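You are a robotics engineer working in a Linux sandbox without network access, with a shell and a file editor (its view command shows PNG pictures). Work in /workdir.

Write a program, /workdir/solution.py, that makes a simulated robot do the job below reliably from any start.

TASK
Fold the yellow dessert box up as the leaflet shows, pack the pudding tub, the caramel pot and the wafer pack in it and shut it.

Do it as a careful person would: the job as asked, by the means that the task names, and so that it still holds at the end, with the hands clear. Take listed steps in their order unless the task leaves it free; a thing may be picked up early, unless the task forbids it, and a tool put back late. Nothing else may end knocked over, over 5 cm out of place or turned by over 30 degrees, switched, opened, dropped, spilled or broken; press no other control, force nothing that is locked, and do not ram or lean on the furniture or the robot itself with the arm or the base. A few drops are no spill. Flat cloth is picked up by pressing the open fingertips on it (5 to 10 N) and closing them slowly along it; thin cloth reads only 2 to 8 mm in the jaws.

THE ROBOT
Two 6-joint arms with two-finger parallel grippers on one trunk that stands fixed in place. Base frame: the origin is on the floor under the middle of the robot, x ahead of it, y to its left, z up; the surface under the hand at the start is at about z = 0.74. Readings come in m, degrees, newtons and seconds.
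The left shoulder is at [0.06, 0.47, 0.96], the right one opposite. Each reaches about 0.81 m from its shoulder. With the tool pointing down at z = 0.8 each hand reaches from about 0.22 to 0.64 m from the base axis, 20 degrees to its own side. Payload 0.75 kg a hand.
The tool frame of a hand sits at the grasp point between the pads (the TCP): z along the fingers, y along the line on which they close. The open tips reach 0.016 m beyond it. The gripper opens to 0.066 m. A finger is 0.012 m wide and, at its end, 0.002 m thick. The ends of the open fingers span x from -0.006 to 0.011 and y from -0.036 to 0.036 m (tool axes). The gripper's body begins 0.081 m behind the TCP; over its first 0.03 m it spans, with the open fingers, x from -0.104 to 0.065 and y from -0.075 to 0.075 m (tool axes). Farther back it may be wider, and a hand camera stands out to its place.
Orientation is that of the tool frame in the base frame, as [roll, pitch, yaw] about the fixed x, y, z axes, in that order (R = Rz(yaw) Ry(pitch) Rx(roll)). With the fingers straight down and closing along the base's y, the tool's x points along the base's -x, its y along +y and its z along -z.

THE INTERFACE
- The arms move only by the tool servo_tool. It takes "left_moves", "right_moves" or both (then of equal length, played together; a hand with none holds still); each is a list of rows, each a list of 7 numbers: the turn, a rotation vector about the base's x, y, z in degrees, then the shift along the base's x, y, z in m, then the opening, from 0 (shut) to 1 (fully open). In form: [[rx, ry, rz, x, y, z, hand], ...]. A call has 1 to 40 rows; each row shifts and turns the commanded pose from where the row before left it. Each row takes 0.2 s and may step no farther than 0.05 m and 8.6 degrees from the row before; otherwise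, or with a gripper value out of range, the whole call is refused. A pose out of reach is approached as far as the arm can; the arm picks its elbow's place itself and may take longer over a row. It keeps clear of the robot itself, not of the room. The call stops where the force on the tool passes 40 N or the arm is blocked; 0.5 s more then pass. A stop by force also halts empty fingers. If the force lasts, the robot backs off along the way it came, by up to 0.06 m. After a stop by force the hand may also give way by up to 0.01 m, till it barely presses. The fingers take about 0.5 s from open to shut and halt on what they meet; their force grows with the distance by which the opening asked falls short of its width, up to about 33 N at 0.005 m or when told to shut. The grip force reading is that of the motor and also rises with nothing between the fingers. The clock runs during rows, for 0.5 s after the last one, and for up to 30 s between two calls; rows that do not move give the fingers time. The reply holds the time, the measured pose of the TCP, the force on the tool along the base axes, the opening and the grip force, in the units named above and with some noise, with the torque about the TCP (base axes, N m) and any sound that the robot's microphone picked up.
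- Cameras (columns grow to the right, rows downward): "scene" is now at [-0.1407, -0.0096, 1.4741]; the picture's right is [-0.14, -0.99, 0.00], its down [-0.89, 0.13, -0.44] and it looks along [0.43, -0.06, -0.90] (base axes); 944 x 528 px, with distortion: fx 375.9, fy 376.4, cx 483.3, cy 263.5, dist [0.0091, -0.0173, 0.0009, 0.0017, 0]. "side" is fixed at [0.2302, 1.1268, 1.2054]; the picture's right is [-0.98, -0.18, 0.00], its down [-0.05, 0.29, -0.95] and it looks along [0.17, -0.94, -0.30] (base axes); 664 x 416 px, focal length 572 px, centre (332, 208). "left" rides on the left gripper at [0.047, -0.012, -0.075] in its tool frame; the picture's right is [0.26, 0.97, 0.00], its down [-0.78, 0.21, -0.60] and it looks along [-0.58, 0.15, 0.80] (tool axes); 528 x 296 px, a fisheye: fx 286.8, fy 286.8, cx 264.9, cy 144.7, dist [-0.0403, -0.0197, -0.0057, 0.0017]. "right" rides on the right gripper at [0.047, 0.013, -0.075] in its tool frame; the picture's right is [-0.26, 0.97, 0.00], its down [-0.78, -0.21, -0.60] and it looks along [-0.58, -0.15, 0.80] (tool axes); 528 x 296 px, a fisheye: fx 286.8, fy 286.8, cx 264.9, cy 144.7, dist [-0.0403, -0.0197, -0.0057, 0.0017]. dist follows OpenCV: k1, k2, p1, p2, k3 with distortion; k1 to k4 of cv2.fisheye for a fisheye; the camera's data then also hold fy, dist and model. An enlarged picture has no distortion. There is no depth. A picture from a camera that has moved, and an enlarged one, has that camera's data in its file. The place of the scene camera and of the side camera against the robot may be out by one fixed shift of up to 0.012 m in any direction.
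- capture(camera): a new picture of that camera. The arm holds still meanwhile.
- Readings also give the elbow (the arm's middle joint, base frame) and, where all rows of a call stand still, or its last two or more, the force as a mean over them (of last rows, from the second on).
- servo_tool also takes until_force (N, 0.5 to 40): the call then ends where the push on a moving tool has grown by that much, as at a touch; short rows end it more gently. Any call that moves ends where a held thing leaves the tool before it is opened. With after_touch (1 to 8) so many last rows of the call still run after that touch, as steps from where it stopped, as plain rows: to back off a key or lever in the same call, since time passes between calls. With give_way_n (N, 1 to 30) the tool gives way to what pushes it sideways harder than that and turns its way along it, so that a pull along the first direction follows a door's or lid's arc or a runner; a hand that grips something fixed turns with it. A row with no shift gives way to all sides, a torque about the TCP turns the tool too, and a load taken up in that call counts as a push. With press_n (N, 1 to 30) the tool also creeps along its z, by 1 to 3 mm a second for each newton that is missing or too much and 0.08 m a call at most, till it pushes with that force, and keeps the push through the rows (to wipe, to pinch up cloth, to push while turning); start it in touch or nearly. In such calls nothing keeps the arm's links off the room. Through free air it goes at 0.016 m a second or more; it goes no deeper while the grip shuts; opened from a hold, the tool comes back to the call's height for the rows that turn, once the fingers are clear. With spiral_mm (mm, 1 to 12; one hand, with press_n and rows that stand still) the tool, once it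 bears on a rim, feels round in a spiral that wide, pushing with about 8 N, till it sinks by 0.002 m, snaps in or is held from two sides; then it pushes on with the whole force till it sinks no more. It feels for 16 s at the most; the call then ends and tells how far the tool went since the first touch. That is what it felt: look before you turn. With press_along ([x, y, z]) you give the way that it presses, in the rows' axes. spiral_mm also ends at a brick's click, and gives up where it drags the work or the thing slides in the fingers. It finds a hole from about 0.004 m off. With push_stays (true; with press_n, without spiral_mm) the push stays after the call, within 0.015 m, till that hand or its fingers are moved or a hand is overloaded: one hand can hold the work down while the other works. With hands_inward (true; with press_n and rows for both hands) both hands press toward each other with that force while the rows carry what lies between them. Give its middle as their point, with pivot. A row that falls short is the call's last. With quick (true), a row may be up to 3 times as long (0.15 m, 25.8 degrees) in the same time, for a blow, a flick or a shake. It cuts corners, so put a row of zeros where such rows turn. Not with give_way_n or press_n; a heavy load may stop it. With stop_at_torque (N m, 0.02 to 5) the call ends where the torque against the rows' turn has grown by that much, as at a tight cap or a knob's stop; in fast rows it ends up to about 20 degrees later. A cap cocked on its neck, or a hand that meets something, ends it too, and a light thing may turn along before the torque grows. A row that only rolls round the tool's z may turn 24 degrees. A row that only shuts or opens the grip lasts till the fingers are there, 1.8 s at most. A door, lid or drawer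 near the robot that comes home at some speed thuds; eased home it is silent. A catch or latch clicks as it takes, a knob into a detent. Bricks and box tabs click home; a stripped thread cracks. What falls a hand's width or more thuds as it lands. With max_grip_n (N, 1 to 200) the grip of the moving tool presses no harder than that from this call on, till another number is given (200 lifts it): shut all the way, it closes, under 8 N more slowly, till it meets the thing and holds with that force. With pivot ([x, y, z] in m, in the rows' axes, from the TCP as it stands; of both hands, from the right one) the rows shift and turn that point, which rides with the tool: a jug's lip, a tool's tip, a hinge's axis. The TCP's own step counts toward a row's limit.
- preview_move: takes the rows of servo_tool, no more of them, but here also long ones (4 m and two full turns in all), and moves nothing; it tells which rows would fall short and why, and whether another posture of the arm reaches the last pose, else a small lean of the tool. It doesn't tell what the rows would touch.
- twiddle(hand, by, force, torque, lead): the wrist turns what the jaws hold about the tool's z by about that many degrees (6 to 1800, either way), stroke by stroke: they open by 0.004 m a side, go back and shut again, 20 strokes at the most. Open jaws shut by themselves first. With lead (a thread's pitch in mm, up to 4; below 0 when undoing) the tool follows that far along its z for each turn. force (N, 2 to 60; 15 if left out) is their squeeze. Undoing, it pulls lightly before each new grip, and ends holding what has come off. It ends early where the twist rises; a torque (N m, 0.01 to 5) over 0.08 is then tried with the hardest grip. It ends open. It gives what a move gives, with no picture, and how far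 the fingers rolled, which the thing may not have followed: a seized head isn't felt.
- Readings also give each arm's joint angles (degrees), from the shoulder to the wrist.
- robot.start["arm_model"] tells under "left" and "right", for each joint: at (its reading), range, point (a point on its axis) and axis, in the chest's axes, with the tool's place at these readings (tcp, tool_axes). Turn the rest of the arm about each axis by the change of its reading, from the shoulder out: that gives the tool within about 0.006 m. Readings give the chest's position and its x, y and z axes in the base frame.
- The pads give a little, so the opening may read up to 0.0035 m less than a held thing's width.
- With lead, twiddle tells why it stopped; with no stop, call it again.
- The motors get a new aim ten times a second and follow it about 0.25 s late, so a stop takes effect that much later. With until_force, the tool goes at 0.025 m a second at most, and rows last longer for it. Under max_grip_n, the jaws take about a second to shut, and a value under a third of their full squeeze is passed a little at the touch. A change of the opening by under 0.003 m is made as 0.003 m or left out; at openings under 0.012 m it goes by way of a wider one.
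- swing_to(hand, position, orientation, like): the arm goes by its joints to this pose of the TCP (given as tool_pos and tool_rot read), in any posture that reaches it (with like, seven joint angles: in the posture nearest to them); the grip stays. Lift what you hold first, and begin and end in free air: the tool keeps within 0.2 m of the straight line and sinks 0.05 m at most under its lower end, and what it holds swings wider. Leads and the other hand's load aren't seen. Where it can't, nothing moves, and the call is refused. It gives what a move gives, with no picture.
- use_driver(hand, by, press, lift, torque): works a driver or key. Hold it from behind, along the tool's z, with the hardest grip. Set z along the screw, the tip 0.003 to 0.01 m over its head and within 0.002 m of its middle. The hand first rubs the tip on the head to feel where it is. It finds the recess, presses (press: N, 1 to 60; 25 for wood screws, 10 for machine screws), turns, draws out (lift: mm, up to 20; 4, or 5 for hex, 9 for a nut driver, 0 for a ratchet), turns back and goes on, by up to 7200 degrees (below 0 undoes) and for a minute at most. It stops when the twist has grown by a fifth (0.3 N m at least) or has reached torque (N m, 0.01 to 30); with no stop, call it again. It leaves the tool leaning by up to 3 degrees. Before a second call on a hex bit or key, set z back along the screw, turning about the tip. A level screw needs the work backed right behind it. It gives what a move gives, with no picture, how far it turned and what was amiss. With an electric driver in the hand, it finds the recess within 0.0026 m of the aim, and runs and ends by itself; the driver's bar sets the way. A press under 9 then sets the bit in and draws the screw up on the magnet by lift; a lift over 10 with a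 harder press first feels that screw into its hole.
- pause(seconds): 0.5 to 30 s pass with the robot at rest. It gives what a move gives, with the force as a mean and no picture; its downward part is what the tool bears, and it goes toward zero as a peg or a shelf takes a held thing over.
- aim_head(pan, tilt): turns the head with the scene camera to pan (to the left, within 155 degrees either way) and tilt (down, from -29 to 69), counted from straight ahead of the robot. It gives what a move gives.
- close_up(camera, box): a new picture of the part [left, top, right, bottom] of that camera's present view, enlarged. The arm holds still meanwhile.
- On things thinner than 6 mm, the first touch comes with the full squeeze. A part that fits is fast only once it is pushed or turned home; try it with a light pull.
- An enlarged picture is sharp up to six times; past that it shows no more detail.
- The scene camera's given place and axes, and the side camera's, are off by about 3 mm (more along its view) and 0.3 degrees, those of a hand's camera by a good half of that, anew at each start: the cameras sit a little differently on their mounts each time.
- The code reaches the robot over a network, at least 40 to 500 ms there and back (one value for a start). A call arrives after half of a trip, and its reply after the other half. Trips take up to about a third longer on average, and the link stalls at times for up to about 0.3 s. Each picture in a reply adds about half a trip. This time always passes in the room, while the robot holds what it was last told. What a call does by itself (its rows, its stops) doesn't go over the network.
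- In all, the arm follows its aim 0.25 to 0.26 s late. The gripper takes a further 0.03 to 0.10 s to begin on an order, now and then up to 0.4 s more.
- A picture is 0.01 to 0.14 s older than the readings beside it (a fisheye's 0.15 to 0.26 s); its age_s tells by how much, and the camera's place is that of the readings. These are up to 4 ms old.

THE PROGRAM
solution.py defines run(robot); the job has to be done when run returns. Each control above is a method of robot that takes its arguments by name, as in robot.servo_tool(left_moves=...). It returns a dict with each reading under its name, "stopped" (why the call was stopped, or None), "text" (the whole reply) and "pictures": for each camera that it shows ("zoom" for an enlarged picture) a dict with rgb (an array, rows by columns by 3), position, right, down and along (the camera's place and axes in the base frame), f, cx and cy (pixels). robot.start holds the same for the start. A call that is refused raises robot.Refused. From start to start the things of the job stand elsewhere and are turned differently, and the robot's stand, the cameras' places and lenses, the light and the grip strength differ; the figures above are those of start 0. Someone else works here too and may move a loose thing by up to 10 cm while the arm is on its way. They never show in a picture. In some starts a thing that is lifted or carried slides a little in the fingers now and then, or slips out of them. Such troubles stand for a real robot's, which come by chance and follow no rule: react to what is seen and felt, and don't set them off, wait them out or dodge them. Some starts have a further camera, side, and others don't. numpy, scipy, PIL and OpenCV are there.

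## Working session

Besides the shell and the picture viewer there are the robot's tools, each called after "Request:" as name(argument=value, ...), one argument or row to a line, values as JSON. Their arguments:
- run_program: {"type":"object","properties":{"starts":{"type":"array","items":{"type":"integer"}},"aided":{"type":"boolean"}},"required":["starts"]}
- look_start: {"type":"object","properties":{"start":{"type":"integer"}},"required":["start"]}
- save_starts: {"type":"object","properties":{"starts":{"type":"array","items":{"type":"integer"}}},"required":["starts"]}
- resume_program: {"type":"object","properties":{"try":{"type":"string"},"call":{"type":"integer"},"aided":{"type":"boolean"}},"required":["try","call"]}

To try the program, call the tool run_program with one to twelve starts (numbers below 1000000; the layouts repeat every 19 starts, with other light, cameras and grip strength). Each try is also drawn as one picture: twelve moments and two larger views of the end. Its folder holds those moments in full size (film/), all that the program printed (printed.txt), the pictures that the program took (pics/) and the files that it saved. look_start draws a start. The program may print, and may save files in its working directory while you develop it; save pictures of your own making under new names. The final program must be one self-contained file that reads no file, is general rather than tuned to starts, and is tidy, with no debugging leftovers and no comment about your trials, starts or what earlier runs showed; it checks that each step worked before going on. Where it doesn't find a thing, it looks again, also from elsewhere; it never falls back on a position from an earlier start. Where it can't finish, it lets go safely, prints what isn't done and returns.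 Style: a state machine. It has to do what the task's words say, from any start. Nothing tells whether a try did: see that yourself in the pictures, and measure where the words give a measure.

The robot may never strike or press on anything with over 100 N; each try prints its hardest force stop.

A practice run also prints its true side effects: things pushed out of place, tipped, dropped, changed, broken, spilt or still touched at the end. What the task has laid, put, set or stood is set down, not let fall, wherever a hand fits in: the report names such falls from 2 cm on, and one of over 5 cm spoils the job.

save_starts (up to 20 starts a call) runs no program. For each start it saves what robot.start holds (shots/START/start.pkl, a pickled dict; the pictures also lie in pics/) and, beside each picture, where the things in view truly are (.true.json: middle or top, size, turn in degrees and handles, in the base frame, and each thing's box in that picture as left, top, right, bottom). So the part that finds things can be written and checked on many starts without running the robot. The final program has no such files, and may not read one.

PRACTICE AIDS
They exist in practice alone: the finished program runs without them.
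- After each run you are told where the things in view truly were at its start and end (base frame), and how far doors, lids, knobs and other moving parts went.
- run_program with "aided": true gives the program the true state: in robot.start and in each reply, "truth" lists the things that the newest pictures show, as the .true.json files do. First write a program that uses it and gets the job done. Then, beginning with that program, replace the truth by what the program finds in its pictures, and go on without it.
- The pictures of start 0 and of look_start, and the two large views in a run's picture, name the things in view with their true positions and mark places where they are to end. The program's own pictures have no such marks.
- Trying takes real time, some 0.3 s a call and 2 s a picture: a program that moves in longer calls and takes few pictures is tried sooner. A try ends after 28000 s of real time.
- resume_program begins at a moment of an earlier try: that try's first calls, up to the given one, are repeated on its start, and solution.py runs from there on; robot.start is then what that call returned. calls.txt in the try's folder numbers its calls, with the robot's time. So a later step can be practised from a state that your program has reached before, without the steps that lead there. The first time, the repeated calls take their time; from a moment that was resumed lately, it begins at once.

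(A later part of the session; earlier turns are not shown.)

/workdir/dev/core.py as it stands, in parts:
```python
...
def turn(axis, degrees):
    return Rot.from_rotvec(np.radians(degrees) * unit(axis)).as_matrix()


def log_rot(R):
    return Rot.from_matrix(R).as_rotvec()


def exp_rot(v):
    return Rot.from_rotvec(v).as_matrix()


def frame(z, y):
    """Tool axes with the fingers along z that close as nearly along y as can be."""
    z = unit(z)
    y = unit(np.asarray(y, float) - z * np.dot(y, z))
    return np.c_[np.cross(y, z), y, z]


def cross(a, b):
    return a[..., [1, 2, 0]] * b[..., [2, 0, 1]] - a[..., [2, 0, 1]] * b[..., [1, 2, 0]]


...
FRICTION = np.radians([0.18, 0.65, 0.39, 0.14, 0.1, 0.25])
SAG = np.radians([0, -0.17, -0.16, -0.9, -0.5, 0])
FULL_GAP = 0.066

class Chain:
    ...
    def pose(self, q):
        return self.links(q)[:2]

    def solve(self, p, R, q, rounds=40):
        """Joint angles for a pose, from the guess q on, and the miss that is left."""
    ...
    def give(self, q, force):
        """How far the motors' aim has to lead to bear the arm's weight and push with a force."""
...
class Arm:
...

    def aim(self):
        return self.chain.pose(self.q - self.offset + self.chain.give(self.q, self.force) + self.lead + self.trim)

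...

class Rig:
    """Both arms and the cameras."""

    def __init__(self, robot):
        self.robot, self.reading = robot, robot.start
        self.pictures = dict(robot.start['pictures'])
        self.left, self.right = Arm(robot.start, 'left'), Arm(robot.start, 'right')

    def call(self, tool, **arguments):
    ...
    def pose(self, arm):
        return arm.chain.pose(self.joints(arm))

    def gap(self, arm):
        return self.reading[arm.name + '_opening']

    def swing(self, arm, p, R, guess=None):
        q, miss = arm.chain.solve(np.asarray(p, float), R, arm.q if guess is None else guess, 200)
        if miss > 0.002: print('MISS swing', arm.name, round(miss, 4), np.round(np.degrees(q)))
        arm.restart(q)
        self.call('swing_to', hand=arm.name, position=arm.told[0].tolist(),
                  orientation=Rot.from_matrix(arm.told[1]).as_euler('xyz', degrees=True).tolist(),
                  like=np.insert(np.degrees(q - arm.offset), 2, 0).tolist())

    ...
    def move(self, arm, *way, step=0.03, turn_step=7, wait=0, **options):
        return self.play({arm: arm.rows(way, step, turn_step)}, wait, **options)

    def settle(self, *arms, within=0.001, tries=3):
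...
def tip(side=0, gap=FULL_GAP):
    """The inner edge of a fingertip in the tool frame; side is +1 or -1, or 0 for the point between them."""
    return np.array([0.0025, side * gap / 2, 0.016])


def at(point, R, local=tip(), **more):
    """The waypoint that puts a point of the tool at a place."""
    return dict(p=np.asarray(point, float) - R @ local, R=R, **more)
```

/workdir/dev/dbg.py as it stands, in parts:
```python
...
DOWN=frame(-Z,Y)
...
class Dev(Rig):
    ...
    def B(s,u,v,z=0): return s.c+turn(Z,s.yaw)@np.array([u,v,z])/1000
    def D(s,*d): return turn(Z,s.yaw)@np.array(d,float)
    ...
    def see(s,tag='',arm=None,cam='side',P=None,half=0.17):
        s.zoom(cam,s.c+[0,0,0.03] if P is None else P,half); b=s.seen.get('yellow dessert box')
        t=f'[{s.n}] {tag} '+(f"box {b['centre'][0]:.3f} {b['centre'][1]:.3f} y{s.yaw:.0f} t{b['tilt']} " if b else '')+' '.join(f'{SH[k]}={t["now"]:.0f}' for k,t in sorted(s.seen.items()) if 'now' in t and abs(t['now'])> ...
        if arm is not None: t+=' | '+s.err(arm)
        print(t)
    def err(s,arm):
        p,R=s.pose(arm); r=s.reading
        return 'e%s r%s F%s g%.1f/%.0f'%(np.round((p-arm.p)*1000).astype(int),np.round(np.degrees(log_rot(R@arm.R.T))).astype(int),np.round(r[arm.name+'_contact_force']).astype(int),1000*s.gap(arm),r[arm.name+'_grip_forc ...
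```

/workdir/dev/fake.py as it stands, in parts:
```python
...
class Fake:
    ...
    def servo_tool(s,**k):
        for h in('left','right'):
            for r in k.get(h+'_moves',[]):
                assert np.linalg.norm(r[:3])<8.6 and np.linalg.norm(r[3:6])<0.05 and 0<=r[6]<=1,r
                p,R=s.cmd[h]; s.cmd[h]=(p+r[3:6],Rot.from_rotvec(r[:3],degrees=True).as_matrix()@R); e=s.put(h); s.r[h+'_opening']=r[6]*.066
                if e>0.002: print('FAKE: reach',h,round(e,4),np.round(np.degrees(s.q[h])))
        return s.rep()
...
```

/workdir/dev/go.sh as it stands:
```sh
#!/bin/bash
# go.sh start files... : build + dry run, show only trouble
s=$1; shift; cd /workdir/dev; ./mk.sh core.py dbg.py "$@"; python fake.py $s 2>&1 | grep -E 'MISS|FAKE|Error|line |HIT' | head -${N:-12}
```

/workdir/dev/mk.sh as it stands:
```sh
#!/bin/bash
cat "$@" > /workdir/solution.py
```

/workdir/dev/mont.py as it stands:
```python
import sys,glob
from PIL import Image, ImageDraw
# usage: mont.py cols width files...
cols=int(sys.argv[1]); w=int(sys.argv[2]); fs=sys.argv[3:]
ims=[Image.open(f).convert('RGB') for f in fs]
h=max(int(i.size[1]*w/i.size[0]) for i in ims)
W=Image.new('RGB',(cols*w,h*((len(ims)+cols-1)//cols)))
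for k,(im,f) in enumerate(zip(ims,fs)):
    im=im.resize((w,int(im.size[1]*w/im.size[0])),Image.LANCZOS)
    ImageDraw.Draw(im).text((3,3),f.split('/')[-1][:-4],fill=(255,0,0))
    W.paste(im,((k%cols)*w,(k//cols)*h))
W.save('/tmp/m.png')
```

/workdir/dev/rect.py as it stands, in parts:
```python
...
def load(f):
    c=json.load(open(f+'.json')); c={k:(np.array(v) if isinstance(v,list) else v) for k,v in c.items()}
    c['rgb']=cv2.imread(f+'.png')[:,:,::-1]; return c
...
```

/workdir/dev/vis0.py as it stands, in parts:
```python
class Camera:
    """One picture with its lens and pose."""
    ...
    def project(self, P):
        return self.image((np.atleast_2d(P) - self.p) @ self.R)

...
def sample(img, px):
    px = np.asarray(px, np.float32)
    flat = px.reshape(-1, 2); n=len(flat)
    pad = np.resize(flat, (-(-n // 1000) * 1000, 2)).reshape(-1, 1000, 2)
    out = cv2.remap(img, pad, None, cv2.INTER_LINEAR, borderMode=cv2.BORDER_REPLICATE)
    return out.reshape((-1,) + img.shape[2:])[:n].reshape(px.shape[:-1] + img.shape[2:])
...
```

Request:
run_program(
  starts=[0],
  aided=true,
)

```text
start 0: the program ran to its end; ended at 82 s after 63 calls; force stops 1, the hardest at 40 N; side effects: none; picture: runs/020_start0/film.png
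truly, at the start (base frame, m): yellow dessert box middle [0.397, -0.026, 0.757], turned 180.0 degrees; pudding tub middle [0.434, 0.217, 0.772], turned -55.0 degrees; yellow dessert box inside top [0.397, -0.028, 0.759], turned 180.0 degrees; caramel pot middle [0.306, 0.31, 0.772], turned 4.0 degrees; wafer pack middle [0.524, 0.146, 0.772], turned -74.0 degrees; yellow dessert box back wall middle [0.396, -0.117, 0.757], turned to -0.0 degrees (shut 90.0, open 0.0); yellow dessert box right back ear middle [0.28, -0.115, 0.757], turned to 0.0 degrees (shut 90.0, open 0.0); yellow dessert box inner wall middle [0.398, 0.119, 0.757], turned to 0.0 degrees (shut 90.0, open 0.0); yellow dessert box right side middle [0.281, -0.025, 0.757], turned to 0.0 degrees (shut 90.0, open 0.0); yellow dessert box wall top middle [0.398, 0.092, 0.757], turned to -0.0 degrees (shut 90.0, open 0.0); white prep board middle [0.397, -0.028, 0.748], turned -90.0 degrees; yellow dessert box right lid wing middle [0.29, -0.204, 0.757], turned to 0.0 degrees (shut 90.0, open 0.0); yellow dessert box lid middle [0.395, -0.202, 0.757], turned to 0.0 degrees (shut 90.0, open 0.0); yellow dessert box right front ear middle [0.282, 0.067, 0.757], turned to -0.0 degrees (shut 90.0, open 0.0); yellow dessert box front wall middle [0.397, 0.065, 0.757], turned to -0.0 degrees (shut 90.0, open 0.0); yellow dessert box left back ear middle [0.511, -0.117, 0.757], turned to 0.0 degrees (shut 90.0, open 0.0)
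truly, at the end (base frame, m): yellow dessert box middle [0.425, -0.028, 0.758], turned -176.0 degrees; pudding tub middle [0.434, 0.217, 0.772], turned -55.0 degrees; yellow dessert box inside top [0.425, -0.03, 0.759], turned -176.0 degrees; caramel pot middle [0.307, 0.31, 0.772], turned 4.0 degrees; wafer pack middle [0.524, 0.146, 0.772], turned -74.0 degrees; yellow dessert box right lid wing middle [0.334, -0.214, 0.757], turned to -0.0 degrees (shut 90.0, open 0.0); yellow dessert box right back ear middle [0.317, -0.127, 0.76], turned to 0.1 degrees (shut 90.0, open 0.0); yellow dessert box lid middle [0.438, -0.204, 0.757], turned to 0.0 degrees (shut 90.0, open 0.0); yellow dessert box right side middle [0.31, -0.037, 0.76], turned to 6.2 degrees (shut 90.0, open 0.0); yellow dessert box back wall middle [0.432, -0.118, 0.758], turned to -0.0 degrees (shut 90.0, open 0.0); yellow dessert box lid flap middle [0.444, -0.284, 0.758], turned to 0.1 degrees (shut 90.0, open 0.0); white prep board middle [0.397, -0.028, 0.748], turned -90.0 degrees; yellow dessert box right front ear middle [0.303, 0.056, 0.76], turned to 0.0 degrees (shut 90.0, open 0.0); yellow dessert box left lid wing middle [0.543, -0.199, 0.757], turned to 0.0 degrees (shut 90.0, open 0.0); yellow dessert box left back ear middle [0.547, -0.109, 0.758], turned to 0.0 degrees (shut 90.0, open 0.0); yellow dessert box front wall middle [0.418, 0.063, 0.758], turned to 0.1 degrees (shut 90.0, open 0.0)
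truly, parts that move: yellow dessert box back wall turns from 90 (shut) to 0 (open) degrees: -0 at the start, -0 to 0.2 on the way, -0 at the end; yellow dessert box right back ear turns from 90 (shut) to 0 (open) degrees: 0 at the start, 0 to 0.1 on the way, 0.1 at the end; yellow dessert box inner wall turns from 90 (shut) to 0 (open) degrees: 0 at the start, 0 to 0 on the way, -0 at the end; yellow dessert box right side turns from 90 (shut) to 0 (open) degrees: 0 at the start, 0 to 6.2 on the way, 6.2 at the end; yellow dessert box wall top turns from 90 (shut) to 0 (open) degrees: -0 at the start, -0 to -0 on the way, 0 at the end; yellow dessert box right lid wing turns from 90 (shut) to 0 (open) degrees: 0 at the start, -0.1 to 6.6 on the way, -0 at the end; yellow dessert box lid turns from 90 (shut) to 0 (open) degrees: 0 at the start, -0.2 to 0 on the way, 0 at the end; yellow dessert box right front ear turns from 90 (shut) to 0 (open) degrees: -0 at the start, -0 to -0 on the way, 0 at the end
 touch e[-4 -1 -1] r[0 1 0] F[-1  2  7] g54.5/0
 sq e[0 0 1] r[0 0 0] F[-2 -3 14] g52.5/10
[15] sq 10 pr 16 box 0.396 -0.031 y0 t0  | e[ 10  -6 -10] r[-2 -7  4] F[ 4  8 10] g19.5/0
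[17]  rest box 0.398 -0.031 y0 t0 
 touch e[-2  0  0] r[0 0 0] F[-3 -2 11] g55.1/0
 sq e[0 1 1] r[0 0 0] F[-4 -7 24] g53.8/13
[30] sq 15 pr 20 box 0.397 -0.036 y3 t0 Sn=6 | e[ 16  -7 -14] r[-3 -8  4] F[-3  2 18] g3.3/0
[32]  rest box 0.400 -0.035 y3 t0 Sn=6
 touch e[-7  1  0] r[0 1 0] F[-5 -2 14] g54.1/1
 sq e[1 0 1] r[0 0 0] F[-2 -3 18] g50.2/9
[46] sq 10 pr 16 box 0.397 -0.040 y3 t0 Sn=6 | e[ 9 -3 -8] r[-2 -4  2] F[ 0  4 10] g18.2/0
[48]  rest box 0.398 -0.040 y3 t0 Sn=6
 touch e[1 1 3] r[ 0  0 -1] F[-1 -1 18] g55.4/1
 sq e[-9  3  2] r[0 1 0] F[-11  -4  28] g0.0/9
STOP stopped in row 6 (right hand): the force on the tool passed its limit at 40 N (the readings are from after the stop); the commanded pose is now the measured one []
[61] sq 15 pr 20 box 0.416 -0.034 y4 t0 Sn=6 | e[-2  1  3] r[-1 -7  4] F[4 2 3] g0.0/0
[63]  rest box 0.425 -0.028 y4 t0 Sn=6
```

```bash
cd /workdir; python dev/mont.py 4 400 $(python -c "
import json,glob
print(*[f[:-4]+'png' for f in sorted(glob.glob('runs/020_start0/pics/*_zoom.json')) if json.load(open(f))['position'][2]<1.1])")
```

```text
(no output)
```

View /tmp/m.png

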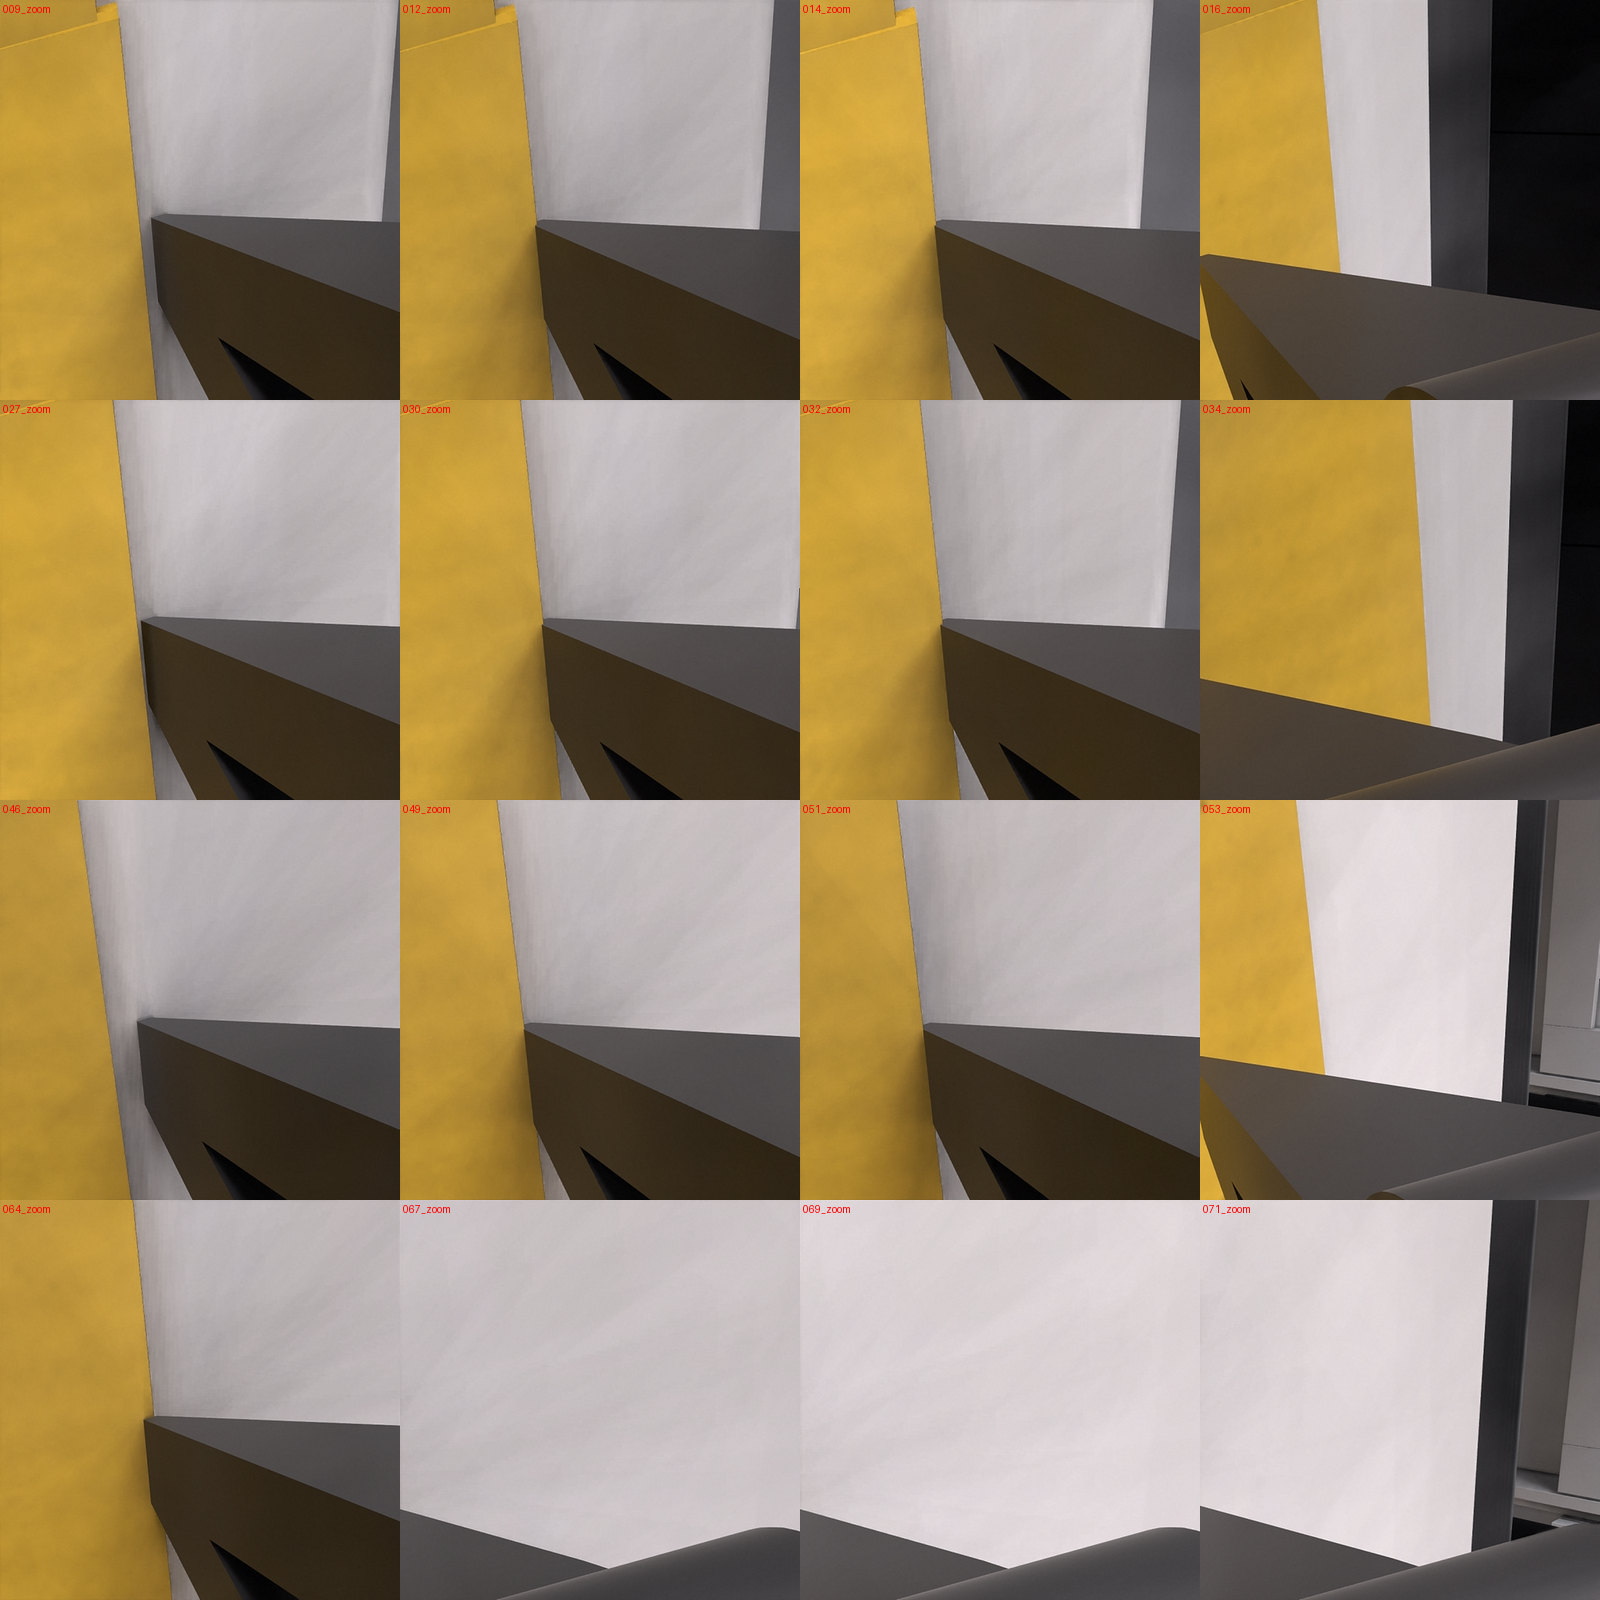

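```bash
cd /workdir/dev
python - <<'E'
s=open('core.py').read()
a=s.index("    def aim(self):"); b=s.index("class Rig:")
s=s[:a]+'''    def aim(self, haste=0):
        q = self.q - self.offset + self.chain.give(self.q, self.force) + self.lead + self.trim + haste
        return self.chain.pose(q)

    def row(self, haste=0, limit=1):
        p, R = self.aim(haste)
        step = np.r_[np.degrees(log_rot(R @ self.told[1].T)), p - self.told[0]]
        self.told = p, R
        n = int(max(np.linalg.norm(step[:3]) / 8.4, np.linalg.norm(step[3:]) / 0.048) / limit) + 1
        return [[*(step / n).tolist(), float(self.gap / FULL_GAP)]] * n

    def rows(self, way, step, turn_step, limit=1):
        states, q = [], self.q
        for point in way:
            p0, R0, f0, g0 = states[-1][1:] if states else (self.p, self.R, self.force, self.gap)
            p1, R1 = np.asarray(point.get('p', p0), float), point.get('R', R0)
            f1, g1 = np.asarray(point.get('force', f0), float), point.get('gap', g0)
            v = log_rot(R1 @ R0.T)
            n = point.get('rows') or int(max(np.linalg.norm(p1 - p0) / point.get('step', step),
                                             np.degrees(np.linalg.norm(v)) / turn_step,
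                                             np.linalg.norm(f1 - f0) / 5) - 1e-6) + 1
            for t in np.arange(1, n + 1) / n:
                p, R = p0 + (p1 - p0) * t, exp_rot(v * t) @ R0
                q, miss = self.chain.solve(p, R, q)
                if miss > 0.002 and t == 1: print('MISS', self.name, round(miss, 4), np.round(np.degrees(q)))
                states.append((q, p, R, f0 + (f1 - f0) * t, g0 + (g1 - g0) * t))
        out = []
        for state, following in zip(states + states[-1:], states[1:] + states[-1:] * 2):
            haste = LAG * (following[0] - self.q) / 0.4
            self.lead = np.clip(self.lead + 4 * (state[0] - self.q), -FRICTION, FRICTION)
            self.q, self.p, self.R, self.force, self.gap = state
            out += self.row(haste, limit)
        return out


'''+s[b:]
s=s.replace("FULL_GAP = 0.066","LAG = np.array([0.05, 0, 0, 0.58, 0.08, 0.03])\nFULL_GAP = 0.066")
s=s.replace("arm.rows(way, step, turn_step)}","arm.rows(way, step, turn_step, 3 if options.get('quick') else 1)}")
open('core.py','w').write(s)
E
cat > e13.py <<'E'
def pinch_up(b,A,C,out,L,squeeze,press,top=40,n=3,ysign=1,lean=0):
    ax=np.cross(out,Z)
    def ori(phi): return turn(ax,phi)@turn(out,lean)@frame(-Z,ysign*out)
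    inner=lambda g: tip(-ysign,g); outer=lambda g: tip(ysign,g)
    E=C+L*out/1000; R=ori(-6); O=E+0.003*out
    if np.linalg.norm(A.p-O)>0.1: b.swing(A,**at(O+0.07*Z,R,outer(.066)))
    b.move(A,at(O+0.008*Z,R,outer(.066),gap=.066,force=0*Z)); b.settle(A)
    b.move(A,at(O,R,outer(.066),step=0.004),dict(force=-5*Z),dict(gap=0.055,rows=3),max_grip_n=squeeze)
    g=b.gap(A); O=b.pose(A)[0]+b.pose(A)[1]@outer(g); O[2]=0.756
    b.move(A,at(O,ori(-3),outer(g),rows=2),dict(force=-press*Z),dict(gap=0,rows=1),wait=1); print(' sq',b.err(A))
    g=b.gap(A); I=b.pose(A)[0]+b.pose(A)[1]@inner(g); I[2]=0.759
    b.move(A,*[at(I,ori(phi),inner(g),rows=1) for phi in np.linspace(-3,top,n+1)[1:]],quick=True)
    b.see(f'sq {squeeze} pr {press} n {n}',A); g=b.gap(A); I=A.p+A.R@inner(g); ok=b.reading['right_grip_force']>4 and g>0.02
    b.move(A,at(I+0.004*Z,ori(top),inner(0.066),gap=0.066,force=0*Z,rows=3),at(I+0.04*Z,ori(top),inner(0.066)),at(I+0.05*Z,ori(0),inner(0.066))); b.see(' rest')
    return ok
def run(robot):
    b=Dev(robot,0); A=b.right; H=b.left
    b.swing(H,[0.25,0.5,1.05],DOWN)
    for sq,pr in((10,14),(15,18)):
        if pinch_up(b,A,b.B(-91.5,-35),b.D(-1,0,0),48,sq,pr): break
    for sq,pr in((10,14),(15,18)):
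        if pinch_up(b,A,b.B(-87.1,-188),b.D(-1,0,0),40,sq,pr): break
    RH=frame([0,-0.45,-1],X); P=b.B(-30,15,3)
    b.swing(H,**at(P+0.1*Z,RH)); b.move(H,at(P+0.01*Z,RH,gap=0.04)); b.settle(H); b.move(H,at(P,RH,step=0.004),dict(force=-20*Z)); print('hold',b.err(H))
    for push in (5,8):
        out=b.D(1,0,0); C=b.B(91.5,-15); R=turn(np.cross(out,Z),-8)@turn(out,30)@frame(-Z,-out); o=tip(-1,0.04)+[0.005,0,0]
        lo=min([tip(-1,0.04)+[d,0,0] for d in(-.006,.006)],key=lambda t:(R@t)[2]); O=C+0.053*out
        if push==5: b.swing(A,**at(O+0.08*Z,R,lo))
        b.move(A,at(O+0.008*Z,R,lo,gap=0.04)); b.settle(A)
        b.move(A,at(O,R,lo,step=0.004),dict(force=-4*Z),at(C+0.048*out,R,lo,force=-3*Z-(push+1)*out,rows=4),wait=3); print('push',b.err(A))
        def arc(t): return C+0.047*(np.cos(np.radians(t))*out+np.sin(np.radians(t))*Z)
        b.move(A,at(arc(25),R,lo,force=-push*out+1*Z,rows=1),at(arc(45),R,lo,force=-0.8*push*out,rows=1),quick=True); b.see(f'two {push}',A)
        b.move(A,at(arc(45)+0.03*out+0.02*Z,R,lo,force=0*Z)); b.see('rest')
        if b.ang['Sf']>10: break
E
./go.sh 0 e13.py
```

```text
  File "/workdir/dev/fake.py", line 37, in <module>
  File "/workdir/solution.py", line 283, in run
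  File "/workdir/solution.py", line 275, in pinch_up
  File "/workdir/solution.py", line 190, in move
  File "/workdir/solution.py", line 183, in play
  File "/workdir/solution.py", line 232, in call
  File "/workdir/solution.py", line 151, in call
  File "/workdir/dev/fake.py", line 29, in servo_tool
AssertionError: [7.314518501510235, 18.90197566326837, -8.84763040984041, -0.029634246257366437, 0.02362545298893161, 0.020208573564235166, 0.0]
```

```bash
cd /workdir/dev; sed -i "s/assert np.linalg.norm(r\[:3\])<8.6 and np.linalg.norm(r\[3:6\])<0.05/m=3 if k.get('quick') else 1; assert np.linalg.norm(r[:3])<8.6*m and np.linalg.norm(r[3:6])<0.05*m/" fake.py; ./go.sh 0 e13.py
```

```text
  File "/workdir/dev/fake.py", line 37, in <module>
  File "/workdir/solution.py", line 297, in run
KeyError: 'Sf'
```

Request:
run_program(
  starts=[0],
  aided=true,
)

```text
start 0: the program ran to its end; ended at 107 s after 66 calls; force stops 0; side effects: gift box is still touched; picture: runs/021_start0/film.png
truly, at the start (base frame, m): yellow dessert box middle [0.397, -0.026, 0.757], turned 180.0 degrees; pudding tub middle [0.434, 0.217, 0.772], turned -55.0 degrees; yellow dessert box inside top [0.397, -0.028, 0.759], turned 180.0 degrees; caramel pot middle [0.306, 0.31, 0.772], turned 4.0 degrees; wafer pack middle [0.524, 0.146, 0.772], turned -74.0 degrees; yellow dessert box back wall middle [0.396, -0.117, 0.757], turned to -0.0 degrees (shut 90.0, open 0.0); yellow dessert box right back ear middle [0.28, -0.115, 0.757], turned to 0.0 degrees (shut 90.0, open 0.0); yellow dessert box inner wall middle [0.398, 0.119, 0.757], turned to 0.0 degrees (shut 90.0, open 0.0); yellow dessert box right side middle [0.281, -0.025, 0.757], turned to 0.0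 degrees (shut 90.0, open 0.0); yellow dessert box wall top middle [0.398, 0.092, 0.757], turned to -0.0 degrees (shut 90.0, open 0.0); white prep board middle [0.397, -0.028, 0.748], turned -90.0 degrees; yellow dessert box right lid wing middle [0.29, -0.204, 0.757], turned to 0.0 degrees (shut 90.0, open 0.0); yellow dessert box lid middle [0.395, -0.202, 0.757], turned to 0.0 degrees (shut 90.0, open 0.0); yellow dessert box right front ear middle [0.282, 0.067, 0.757], turned to -0.0 degrees (shut 90.0, open 0.0); yellow dessert box front wall middle [0.397, 0.065, 0.757], turned to -0.0 degrees (shut 90.0, open 0.0); yellow dessert box left back ear middle [0.511, -0.117, 0.757], turned to 0.0 degrees (shut 90.0, open 0.0)
truly, at the end (base frame, m): yellow dessert box middle [0.417, 0.001, 0.757], turned 177.0 degrees; pudding tub middle [0.434, 0.217, 0.772], turned -55.0 degrees; yellow dessert box inside top [0.417, -0.001, 0.759], turned 177.0 degrees; caramel pot middle [0.307, 0.31, 0.772], turned 4.0 degrees; wafer pack middle [0.533, 0.156, 0.772], turned -83.0 degrees; white prep board middle [0.397, -0.028, 0.748], turned -90.0 degrees; yellow dessert box front wall middle [0.422, 0.092, 0.758], turned to 0.1 degrees (shut 90.0, open 0.0); yellow dessert box right side middle [0.302, 0.008, 0.758], turned to 0.1 degrees (shut 90.0, open 0.0); yellow dessert box wall top middle [0.424, 0.119, 0.758], turned to 0.0 degrees (shut 90.0, open 0.0); yellow dessert box right front ear middle [0.307, 0.1, 0.758], turned to 0.2 degrees (shut 90.0, open 0.0); yellow dessert box back wall middle [0.412, -0.09, 0.758], turned to 0.0 degrees (shut 90.0, open 0.0); yellow dessert box inner wall middle [0.425, 0.146, 0.758], turned to 0.0 degrees (shut 90.0, open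 0.0); yellow dessert box right back ear middle [0.297, -0.083, 0.758], turned to 1.0 degrees (shut 90.0, open 0.0); yellow dessert box left side middle [0.533, -0.005, 0.758], turned to 0.0 degrees (shut 90.0, open 0.0); yellow dessert box left front ear middle [0.538, 0.087, 0.758], turned to 0.1 degrees (shut 90.0, open 0.0); yellow dessert box left back ear middle [0.527, -0.096, 0.758], turned to 0.0 degrees (shut 90.0, open 0.0)
truly, parts that move: yellow dessert box back wall turns from 90 (shut) to 0 (open) degrees: -0 at the start, -0 to 0.1 on the way, 0 at the end; yellow dessert box right back ear turns from 90 (shut) to 0 (open) degrees: 0 at the start, 0 to 1.2 on the way, 1 at the end; yellow dessert box inner wall turns from 90 (shut) to 0 (open) degrees: 0 at the start, 0 to 0 on the way, 0 at the end; yellow dessert box right side turns from 90 (shut) to 0 (open) degrees: 0 at the start, -0.1 to 0.7 on the way, 0.1 at the end; yellow dessert box wall top turns from 90 (shut) to 0 (open) degrees: -0 at the start, -0 to -0 on the way, 0 at the end; yellow dessert box right lid wing turns from 90 (shut) to 0 (open) degrees: 0 at the start, -0.1 to 0.9 on the way, 0.9 at the end; yellow dessert box lid turns from 90 (shut) to 0 (open) degrees: 0 at the start, -0.1 to 0 on the way, -0.1 at the end; yellow dessert box right front ear turns from 90 (shut) to 0 (open) degrees: -0 at the start, -0 to 0.2 on the way, 0.2 at the end
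2: the arm would meet the robot's body; short by 0.014 m and 6.0 degrees)"]
[18] sq 15 pr 18 n 3 box 0.384 -0.013 y-4 t0 BEn=1 | e[-70  41  25] r[  2  -6 -18] F[-5 -8  4] g0.0/25
STOP None ["right hand out of reach, approached as far as the arm can: row 1 (row 1: the arm would meet the robot's body; short by 0.038 m and 4.0 degrees)"]
[20]  rest box 0.384 -0.013 y-4 t0 BEn=1
 sq e[-8  6  2] r[0 1 0] F[-7 -2 20] g0.0/26
[29] sq 10 pr 14 n 3 box 0.405 -0.009 y-3 t0 BEn=1 | e[0 4 1] r[ 0 -2  2] F[-9  6 23] g0.0/25
[31]  rest box 0.410 -0.007 y-2 t0 BEn=1
 sq e[-1 -1  1] r[ 0  1 -1] F[-5 -5 23] g53.1/12
[39] sq 15 pr 18 n 3 box 0.408 -0.005 y-3 t0 BEn=1 | e[ 7 -7 -9] r[-1 -3  3] F[-7  3 16] g17.8/0
[41]  rest box 0.413 -0.003 y-3 t0 BEn=1
hold e[-1 -3  3] r[ 1 -2 -2] F[-2 -3 21] g39.3/0
MISS swing right 0.0783 [ 35.  70.   4.  28.  87. -48.]
MISS right 0.1516 [ 35.  70.   2.  28.  88. -49.]
MISS right 0.1601 [ 35.  70.   2.  28.  88. -49.]
MISS right 0.1601 [ 35.  70.   2.  28.  88. -49.]
MISS right 0.1571 [ 35.  70.   2.  28.  89. -48.]
push e[-192 -132   95] r[-3 -8 -1] F[-2 -1  2] g40.6/0
MISS right 0.133 [ 35.  70.   2.  28.  92. -46.]
MISS right 0.1171 [ 36.  70.   2.  28.  97. -43.]
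[55] two 5 box 0.417 0.001 y-3 t0 BEn=1 | e[-189 -152   53] r[-9 -3 -3] F[1 2 0] g40.6/0
MISS right 0.0891 [ 34.  70.  13.  28.  81. -52.]
[57] rest box 0.417 0.001 y-3 t0 BEn=1
MISS right 0.0809 [ 35.  70.  16.  29.  75. -55.]
STOP None ["right hand out of reach, approached as far as the arm can: row 6 (row 6: the arm would meet the robot's body; short by 0.018 m and 1.0 degrees)"]
STOP None ["right hand out of reach, approached as far as the arm can: row 1 (row 1: the arm would meet the robot's body; short by 0.026 m and 8.0 degrees)"]
STOP None ["right hand out of reach, approached as far as the arm can: row 9 (row 9: the arm would meet the robot's body; short by 0.022 m and 8.0 degrees)"]
MISS right 0.0845 [ 35.  70.  17.  29.  74. -55.]
MISS right 0.0845 [ 35.  70.  17.  29.  74. -55.]
MISS right 0.0644 [ 35.  70.  21.  29.  73. -56.]
push e[-379 -371  176] r[21 38  4] F[-5  3  0] g40.6/0
MISS right 0.0226 [ 35.  70.  24.  29.  73. -56.]
[64] two 8 box 0.417 0.001 y-3 t0 BEn=1 | e[-355 -356  143] r[18 44 -2] F[-6  0  1] g40.6/0
MISS right 0.0793 [ 34.  70.  21.  29.  76. -54.]
STOP None ["right hand out of reach, approached as far as the arm can: row 3 (row 3: the arm would meet the robot's body; short by 0.009 m and 3.0 degrees)"]
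[66] rest box 0.417 0.001 y-3 t0 BEn=1
```

```bash
cd /workdir; head -8 runs/021_start0/printed.txt | cut -c1-170; python dev/mont.py 4 400 $(ls runs/021_start0/pics/*_zoom.png | head -4)
```

```text
 sq e[-2  0  0] r[ 0  1 -1] F[-4 -5 19] g51.5/8
[8] sq 10 pr 14 n 3 box 0.371 -0.019 y-3 t0  | e[-4 -1 -6] r[-2 -4  3] F[-7 -2 17] g29.7/0
[10]  rest box 0.376 -0.018 y-3 t0 
 sq e[-15   4   2] r[0 1 0] F[-7  0 22] g0.0/26
STOP None ["right hand out of reach, approached as far as the arm can: row 2 (row 2: the arm would meet the robot's body; short by 0.014 m and 6.0 degrees)"]
[18] sq 15 pr 18 n 3 box 0.384 -0.013 y-4 t0 BEn=1 | e[-70  41  25] r[  2  -6 -18] F[-5 -8  4] g0.0/25
STOP None ["right hand out of reach, approached as far as the arm can: row 1 (row 1: the arm would meet the robot's body; short by 0.038 m and 4.0 degrees)"]
[20]  rest box 0.384 -0.013 y-4 t0 BEn=1
```

View /tmp/m.png

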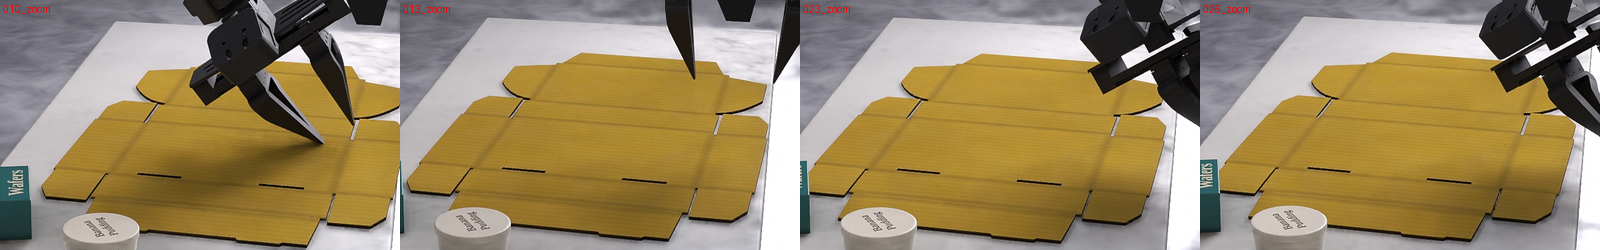

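```bash
cd /workdir/dev; cat > e14.py <<'E'
def run(robot):
    b=Dev(robot,0); A=b.right; H=b.left
    b.swing(A,[0.3,-0.25,0.95],frame(-Z,-X))
    RH=frame([-0.1,-0.6,-1],X); P=b.B(25,10,3)
    b.swing(H,**at(P+0.1*Z,RH)); b.move(H,at(P+0.01*Z,RH,gap=0.04)); b.settle(H); b.move(H,at(P,RH,step=0.004),dict(force=-20*Z)); print('hold',b.err(H))
    for tilt,push in ((8,5),(0,5),(15,3)):
        out=b.D(-1,0,0); C=b.B(-91.5,-15); R=turn(np.cross(out,Z),-tilt)@frame(-Z,out); lo=tip(1,0.066); O=C+0.053*out
        b.move(A,at(O+0.05*Z,R,lo),at(O+0.008*Z,R,lo)); b.settle(A)
        b.move(A,at(O,R,lo,step=0.004),dict(force=-3*Z),at(C+0.048*out,R,lo,force=-2*Z-(push+1)*out,rows=4),wait=4); E=C+0.048*out+0.006*Z
        b.see(f'push {tilt} {push}',A,P=E,half=0.03)
        def arc(t): return C+0.048*(np.cos(np.radians(t))*out+np.sin(np.radians(t))*Z)
        for t in (4,9,14,22):
            b.move(A,at(arc(t),R,lo,force=-push*out+t/15*Z,rows=1)); b.see(f' t {t}',A,P=E,half=0.03)
        b.move(A,at(arc(25)+0.015*out+0.02*Z,R,lo,force=0*Z))
E
./go.sh 0 e14.py
```

```text
(no output)
```

Request:
run_program(
  starts=[0],
  aided=true,
)

```text
start 0: the program ran to its end; ended at 47 s after 48 calls; force stops 0; side effects: gift box is still touched; picture: runs/022_start0/film.png
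truly, at the start (base frame, m): yellow dessert box middle [0.397, -0.026, 0.757], turned 180.0 degrees; pudding tub middle [0.434, 0.217, 0.772], turned -55.0 degrees; yellow dessert box inside top [0.397, -0.028, 0.759], turned 180.0 degrees; caramel pot middle [0.306, 0.31, 0.772], turned 4.0 degrees; wafer pack middle [0.524, 0.146, 0.772], turned -74.0 degrees; yellow dessert box back wall middle [0.396, -0.117, 0.757], turned to -0.0 degrees (shut 90.0, open 0.0); yellow dessert box right back ear middle [0.28, -0.115, 0.757], turned to 0.0 degrees (shut 90.0, open 0.0); yellow dessert box inner wall middle [0.398, 0.119, 0.757], turned to 0.0 degrees (shut 90.0, open 0.0); yellow dessert box right side middle [0.281, -0.025, 0.757], turned to 0.0 degrees (shut 90.0, open 0.0); yellow dessert box wall top middle [0.398, 0.092, 0.757], turned to -0.0 degrees (shut 90.0, open 0.0); white prep board middle [0.397, -0.028, 0.748], turned -90.0 degrees; yellow dessert box right lid wing middle [0.29, -0.204, 0.757], turned to 0.0 degrees (shut 90.0, open 0.0); yellow dessert box lid middle [0.395, -0.202, 0.757], turned to 0.0 degrees (shut 90.0, open 0.0); yellow dessert box right front ear middle [0.282, 0.067, 0.757], turned to -0.0 degrees (shut 90.0, open 0.0); yellow dessert box front wall middle [0.397, 0.065, 0.757], turned to -0.0 degrees (shut 90.0, open 0.0); yellow dessert box left back ear middle [0.511, -0.117, 0.757], turned to 0.0 degrees (shut 90.0, open 0.0)
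truly, at the end (base frame, m): yellow dessert box middle [0.411, -0.017, 0.757], turned -176.0 degrees; pudding tub middle [0.434, 0.217, 0.772], turned -55.0 degrees; yellow dessert box inside top [0.411, -0.019, 0.759], turned -176.0 degrees; caramel pot middle [0.307, 0.31, 0.772], turned 4.0 degrees; wafer pack middle [0.525, 0.153, 0.772], turned -76.0 degrees; white prep board middle [0.397, -0.028, 0.748], turned -90.0 degrees; yellow dessert box right side middle [0.296, -0.026, 0.758], turned to 1.6 degrees (shut 90.0, open 0.0); yellow dessert box front wall middle [0.404, 0.073, 0.758], turned to 0.1 degrees (shut 90.0, open 0.0); yellow dessert box left side middle [0.526, -0.008, 0.758], turned to 0.0 degrees (shut 90.0, open 0.0); yellow dessert box right back ear middle [0.303, -0.116, 0.758], turned to 0.0 degrees (shut 90.0, open 0.0); yellow dessert box wall top middle [0.402, 0.101, 0.758], turned to -0.0 degrees (shut 90.0, open 0.0); yellow dessert box back wall middle [0.418, -0.108, 0.757], turned to 0.0 degrees (shut 90.0, open 0.0); yellow dessert box left front ear middle [0.519, 0.084, 0.758], turned to 0.2 degrees (shut 90.0, open 0.0); yellow dessert box right front ear middle [0.289, 0.066, 0.758], turned to 0.1 degrees (shut 90.0, open 0.0); yellow dessert box inner wall middle [0.4, 0.127, 0.758], turned to -0.0 degrees (shut 90.0, open 0.0); yellow dessert box left back ear middle [0.533, -0.098, 0.758], turned to 0.0 degrees (shut 90.0, open 0.0)
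truly, parts that move: yellow dessert box back wall turns from 90 (shut) to 0 (open) degrees: -0 at the start, -0 to -0 on the way, 0 at the end; yellow dessert box right back ear turns from 90 (shut) to 0 (open) degrees: 0 at the start, 0 to 0 on the way, 0 at the end; yellow dessert box inner wall turns from 90 (shut) to 0 (open) degrees: 0 at the start, 0 to 0 on the way, -0 at the end; yellow dessert box right side turns from 90 (shut) to 0 (open) degrees: 0 at the start, 0 to 16.8 on the way, 1.6 at the end; yellow dessert box wall top turns from 90 (shut) to 0 (open) degrees: -0 at the start, -0 to -0 on the way, -0 at the end; yellow dessert box right lid wing turns from 90 (shut) to 0 (open) degrees: 0 at the start, 0 to 0 on the way, 0 at the end; yellow dessert box lid turns from 90 (shut) to 0 (open) degrees: 0 at the start, 0 to 0 on the way, 0 at the end; yellow dessert box right front ear turns from 90 (shut) to 0 (open) degrees: -0 at the start, -0 to 0.1 on the way, 0.1 at the end
hold e[-1 -1  3] r[ 3 -5 -4] F[ 1 -8 24] g39.9/0
[10] push 8 5 box 0.405 -0.021 y2 t0  | e[ 7 -1  2] r[-1 -2  2] F[-16 -10   6] g66.0/0
[12]  t 4 box 0.405 -0.021 y2 t0  | e[ 7 -1 -1] r[-1 -2  2] F[-6  5 -7] g66.0/0
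[14]  t 9 box 0.405 -0.021 y2 t0 Sn=6 | e[ 6 -1 -1] r[-1 -2  2] F[-10   0  -6] g66.0/0
[16]  t 14 box 0.405 -0.021 y2 t0 Sn=10 | e[ 6 -1 -1] r[-1 -2  2] F[-8  3 -9] g66.0/0
[18]  t 22 box 0.405 -0.020 y2 t0  | e[ 38 -14   6] r[-1 -4 -1] F[ 0  0 -5] g66.0/0
[25] push 0 5 box 0.410 -0.017 y4 t0  | e[ 4 -1  2] r[-1 -3  2] F[-14  -5   9] g66.0/0
[27]  t 4 box 0.411 -0.017 y4 t0  | e[ 4 -1 -2] r[-1 -3  2] F[-8  3 -5] g66.0/0
[29]  t 9 box 0.411 -0.017 y4 t0 Sn=4 | e[ 4 -2 -2] r[-1 -3  2] F[-8  3 -8] g66.0/0
[31]  t 14 box 0.411 -0.017 y4 t0 Sn=9 | e[ 4 -2 -3] r[-1 -3  2] F[-8  2 -8] g66.0/0
[33]  t 22 box 0.411 -0.017 y4 t0 Sn=16 | e[ 3 -2 -3] r[-1 -3  2] F[-9  1 -8] g66.0/0
[39] push 15 3 box 0.411 -0.017 y4 t0  | e[-1  1  2] r[ 0 -1  1] F[-14  -9   8] g66.0/1
[41]  t 4 box 0.411 -0.017 y4 t0 Sn=2 | e[-1  0 -1] r[-1 -1  1] F[-6  6 -6] g66.0/0
[43]  t 9 box 0.411 -0.017 y4 t0 Sn=6 | e[-2  0 -1] r[-1 -1  1] F[-10  -2  -7] g66.0/0
[45]  t 14 box 0.411 -0.017 y4 t0 Sn=11 | e[-2  1 -2] r[-1 -1  2] F[-9 -2 -6] g66.0/0
[47]  t 22 box 0.411 -0.017 y4 t0 Sn=17 | e[-3  1 -3] r[-1 -1  1] F[-8  1 -8] g66.0/1
```

```bash
cd /workdir; python dev/mont.py 5 320 runs/022_start0/pics/*_zoom.png
```

```text
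(no output)
```

View /tmp/m.png

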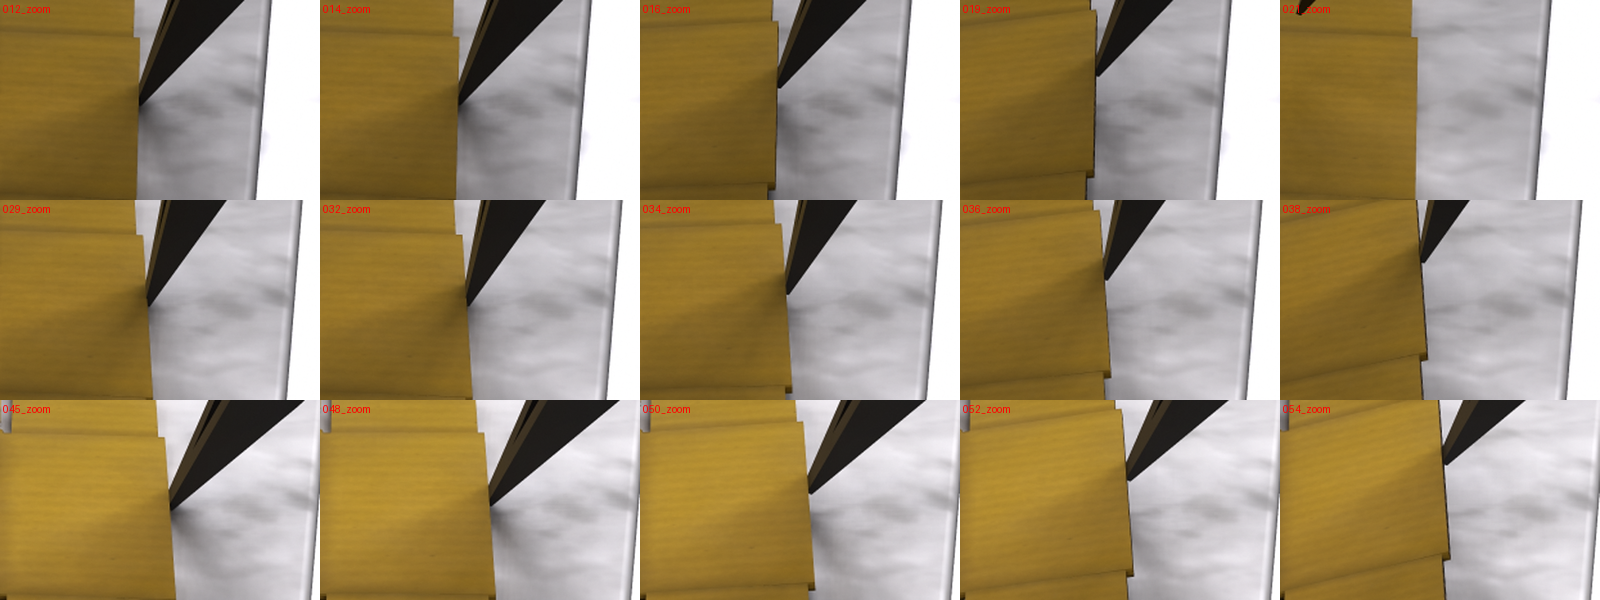

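```bash
cd /workdir/dev
cat > /tmp/t.py <<'E'
exec(open('/workdir/dev/core.py').read()); exec(open('/workdir/dev/vis0.py').read())
import pickle
ims=[]
for st in (0,3):
  s=pickle.load(open(f'/workdir/shots/{st}/start.pkl','rb'))
  for h in('left','right'):
    c=Camera(s['pictures'][h]); p=np.array(s[h+'_tool_pos']); R=Rot.from_euler('xyz',s[h+'_tool_rot'],degrees=True).as_matrix()
    for sg in(-1,1):
        x,z=np.meshgrid(np.arange(-0.035,0.035,0.0002),np.arange(-0.05,0.025,0.0002))
        P=np.c_[x.ravel(),np.full(x.size,sg*0.033),z.ravel()]@R.T+p
        im=sample(c.rgb,c.project(P).reshape(x.shape+(2,)))[:,:,::-1].copy(); im=(255*(im/255)**0.5).astype(np.uint8)
        for k in range(-30,31,10): cv2.line(im,(int((k+35)*5),0),(int((k+35)*5),374),(0,0,255) if k==0 else (200,200,0),1)
        for k in (-40,-20,0,16): cv2.line(im,(0,int((k+50)*5)),(349,int((k+50)*5)),(0,0,255) if k==0 else (200,200,0),1)
        ims.append(im)
cv2.imwrite('/tmp/m.png',np.vstack([np.hstack(ims[:4]),np.hstack(ims[4:])]))
E
python /tmp/t.py
```

```text
(no output)
```

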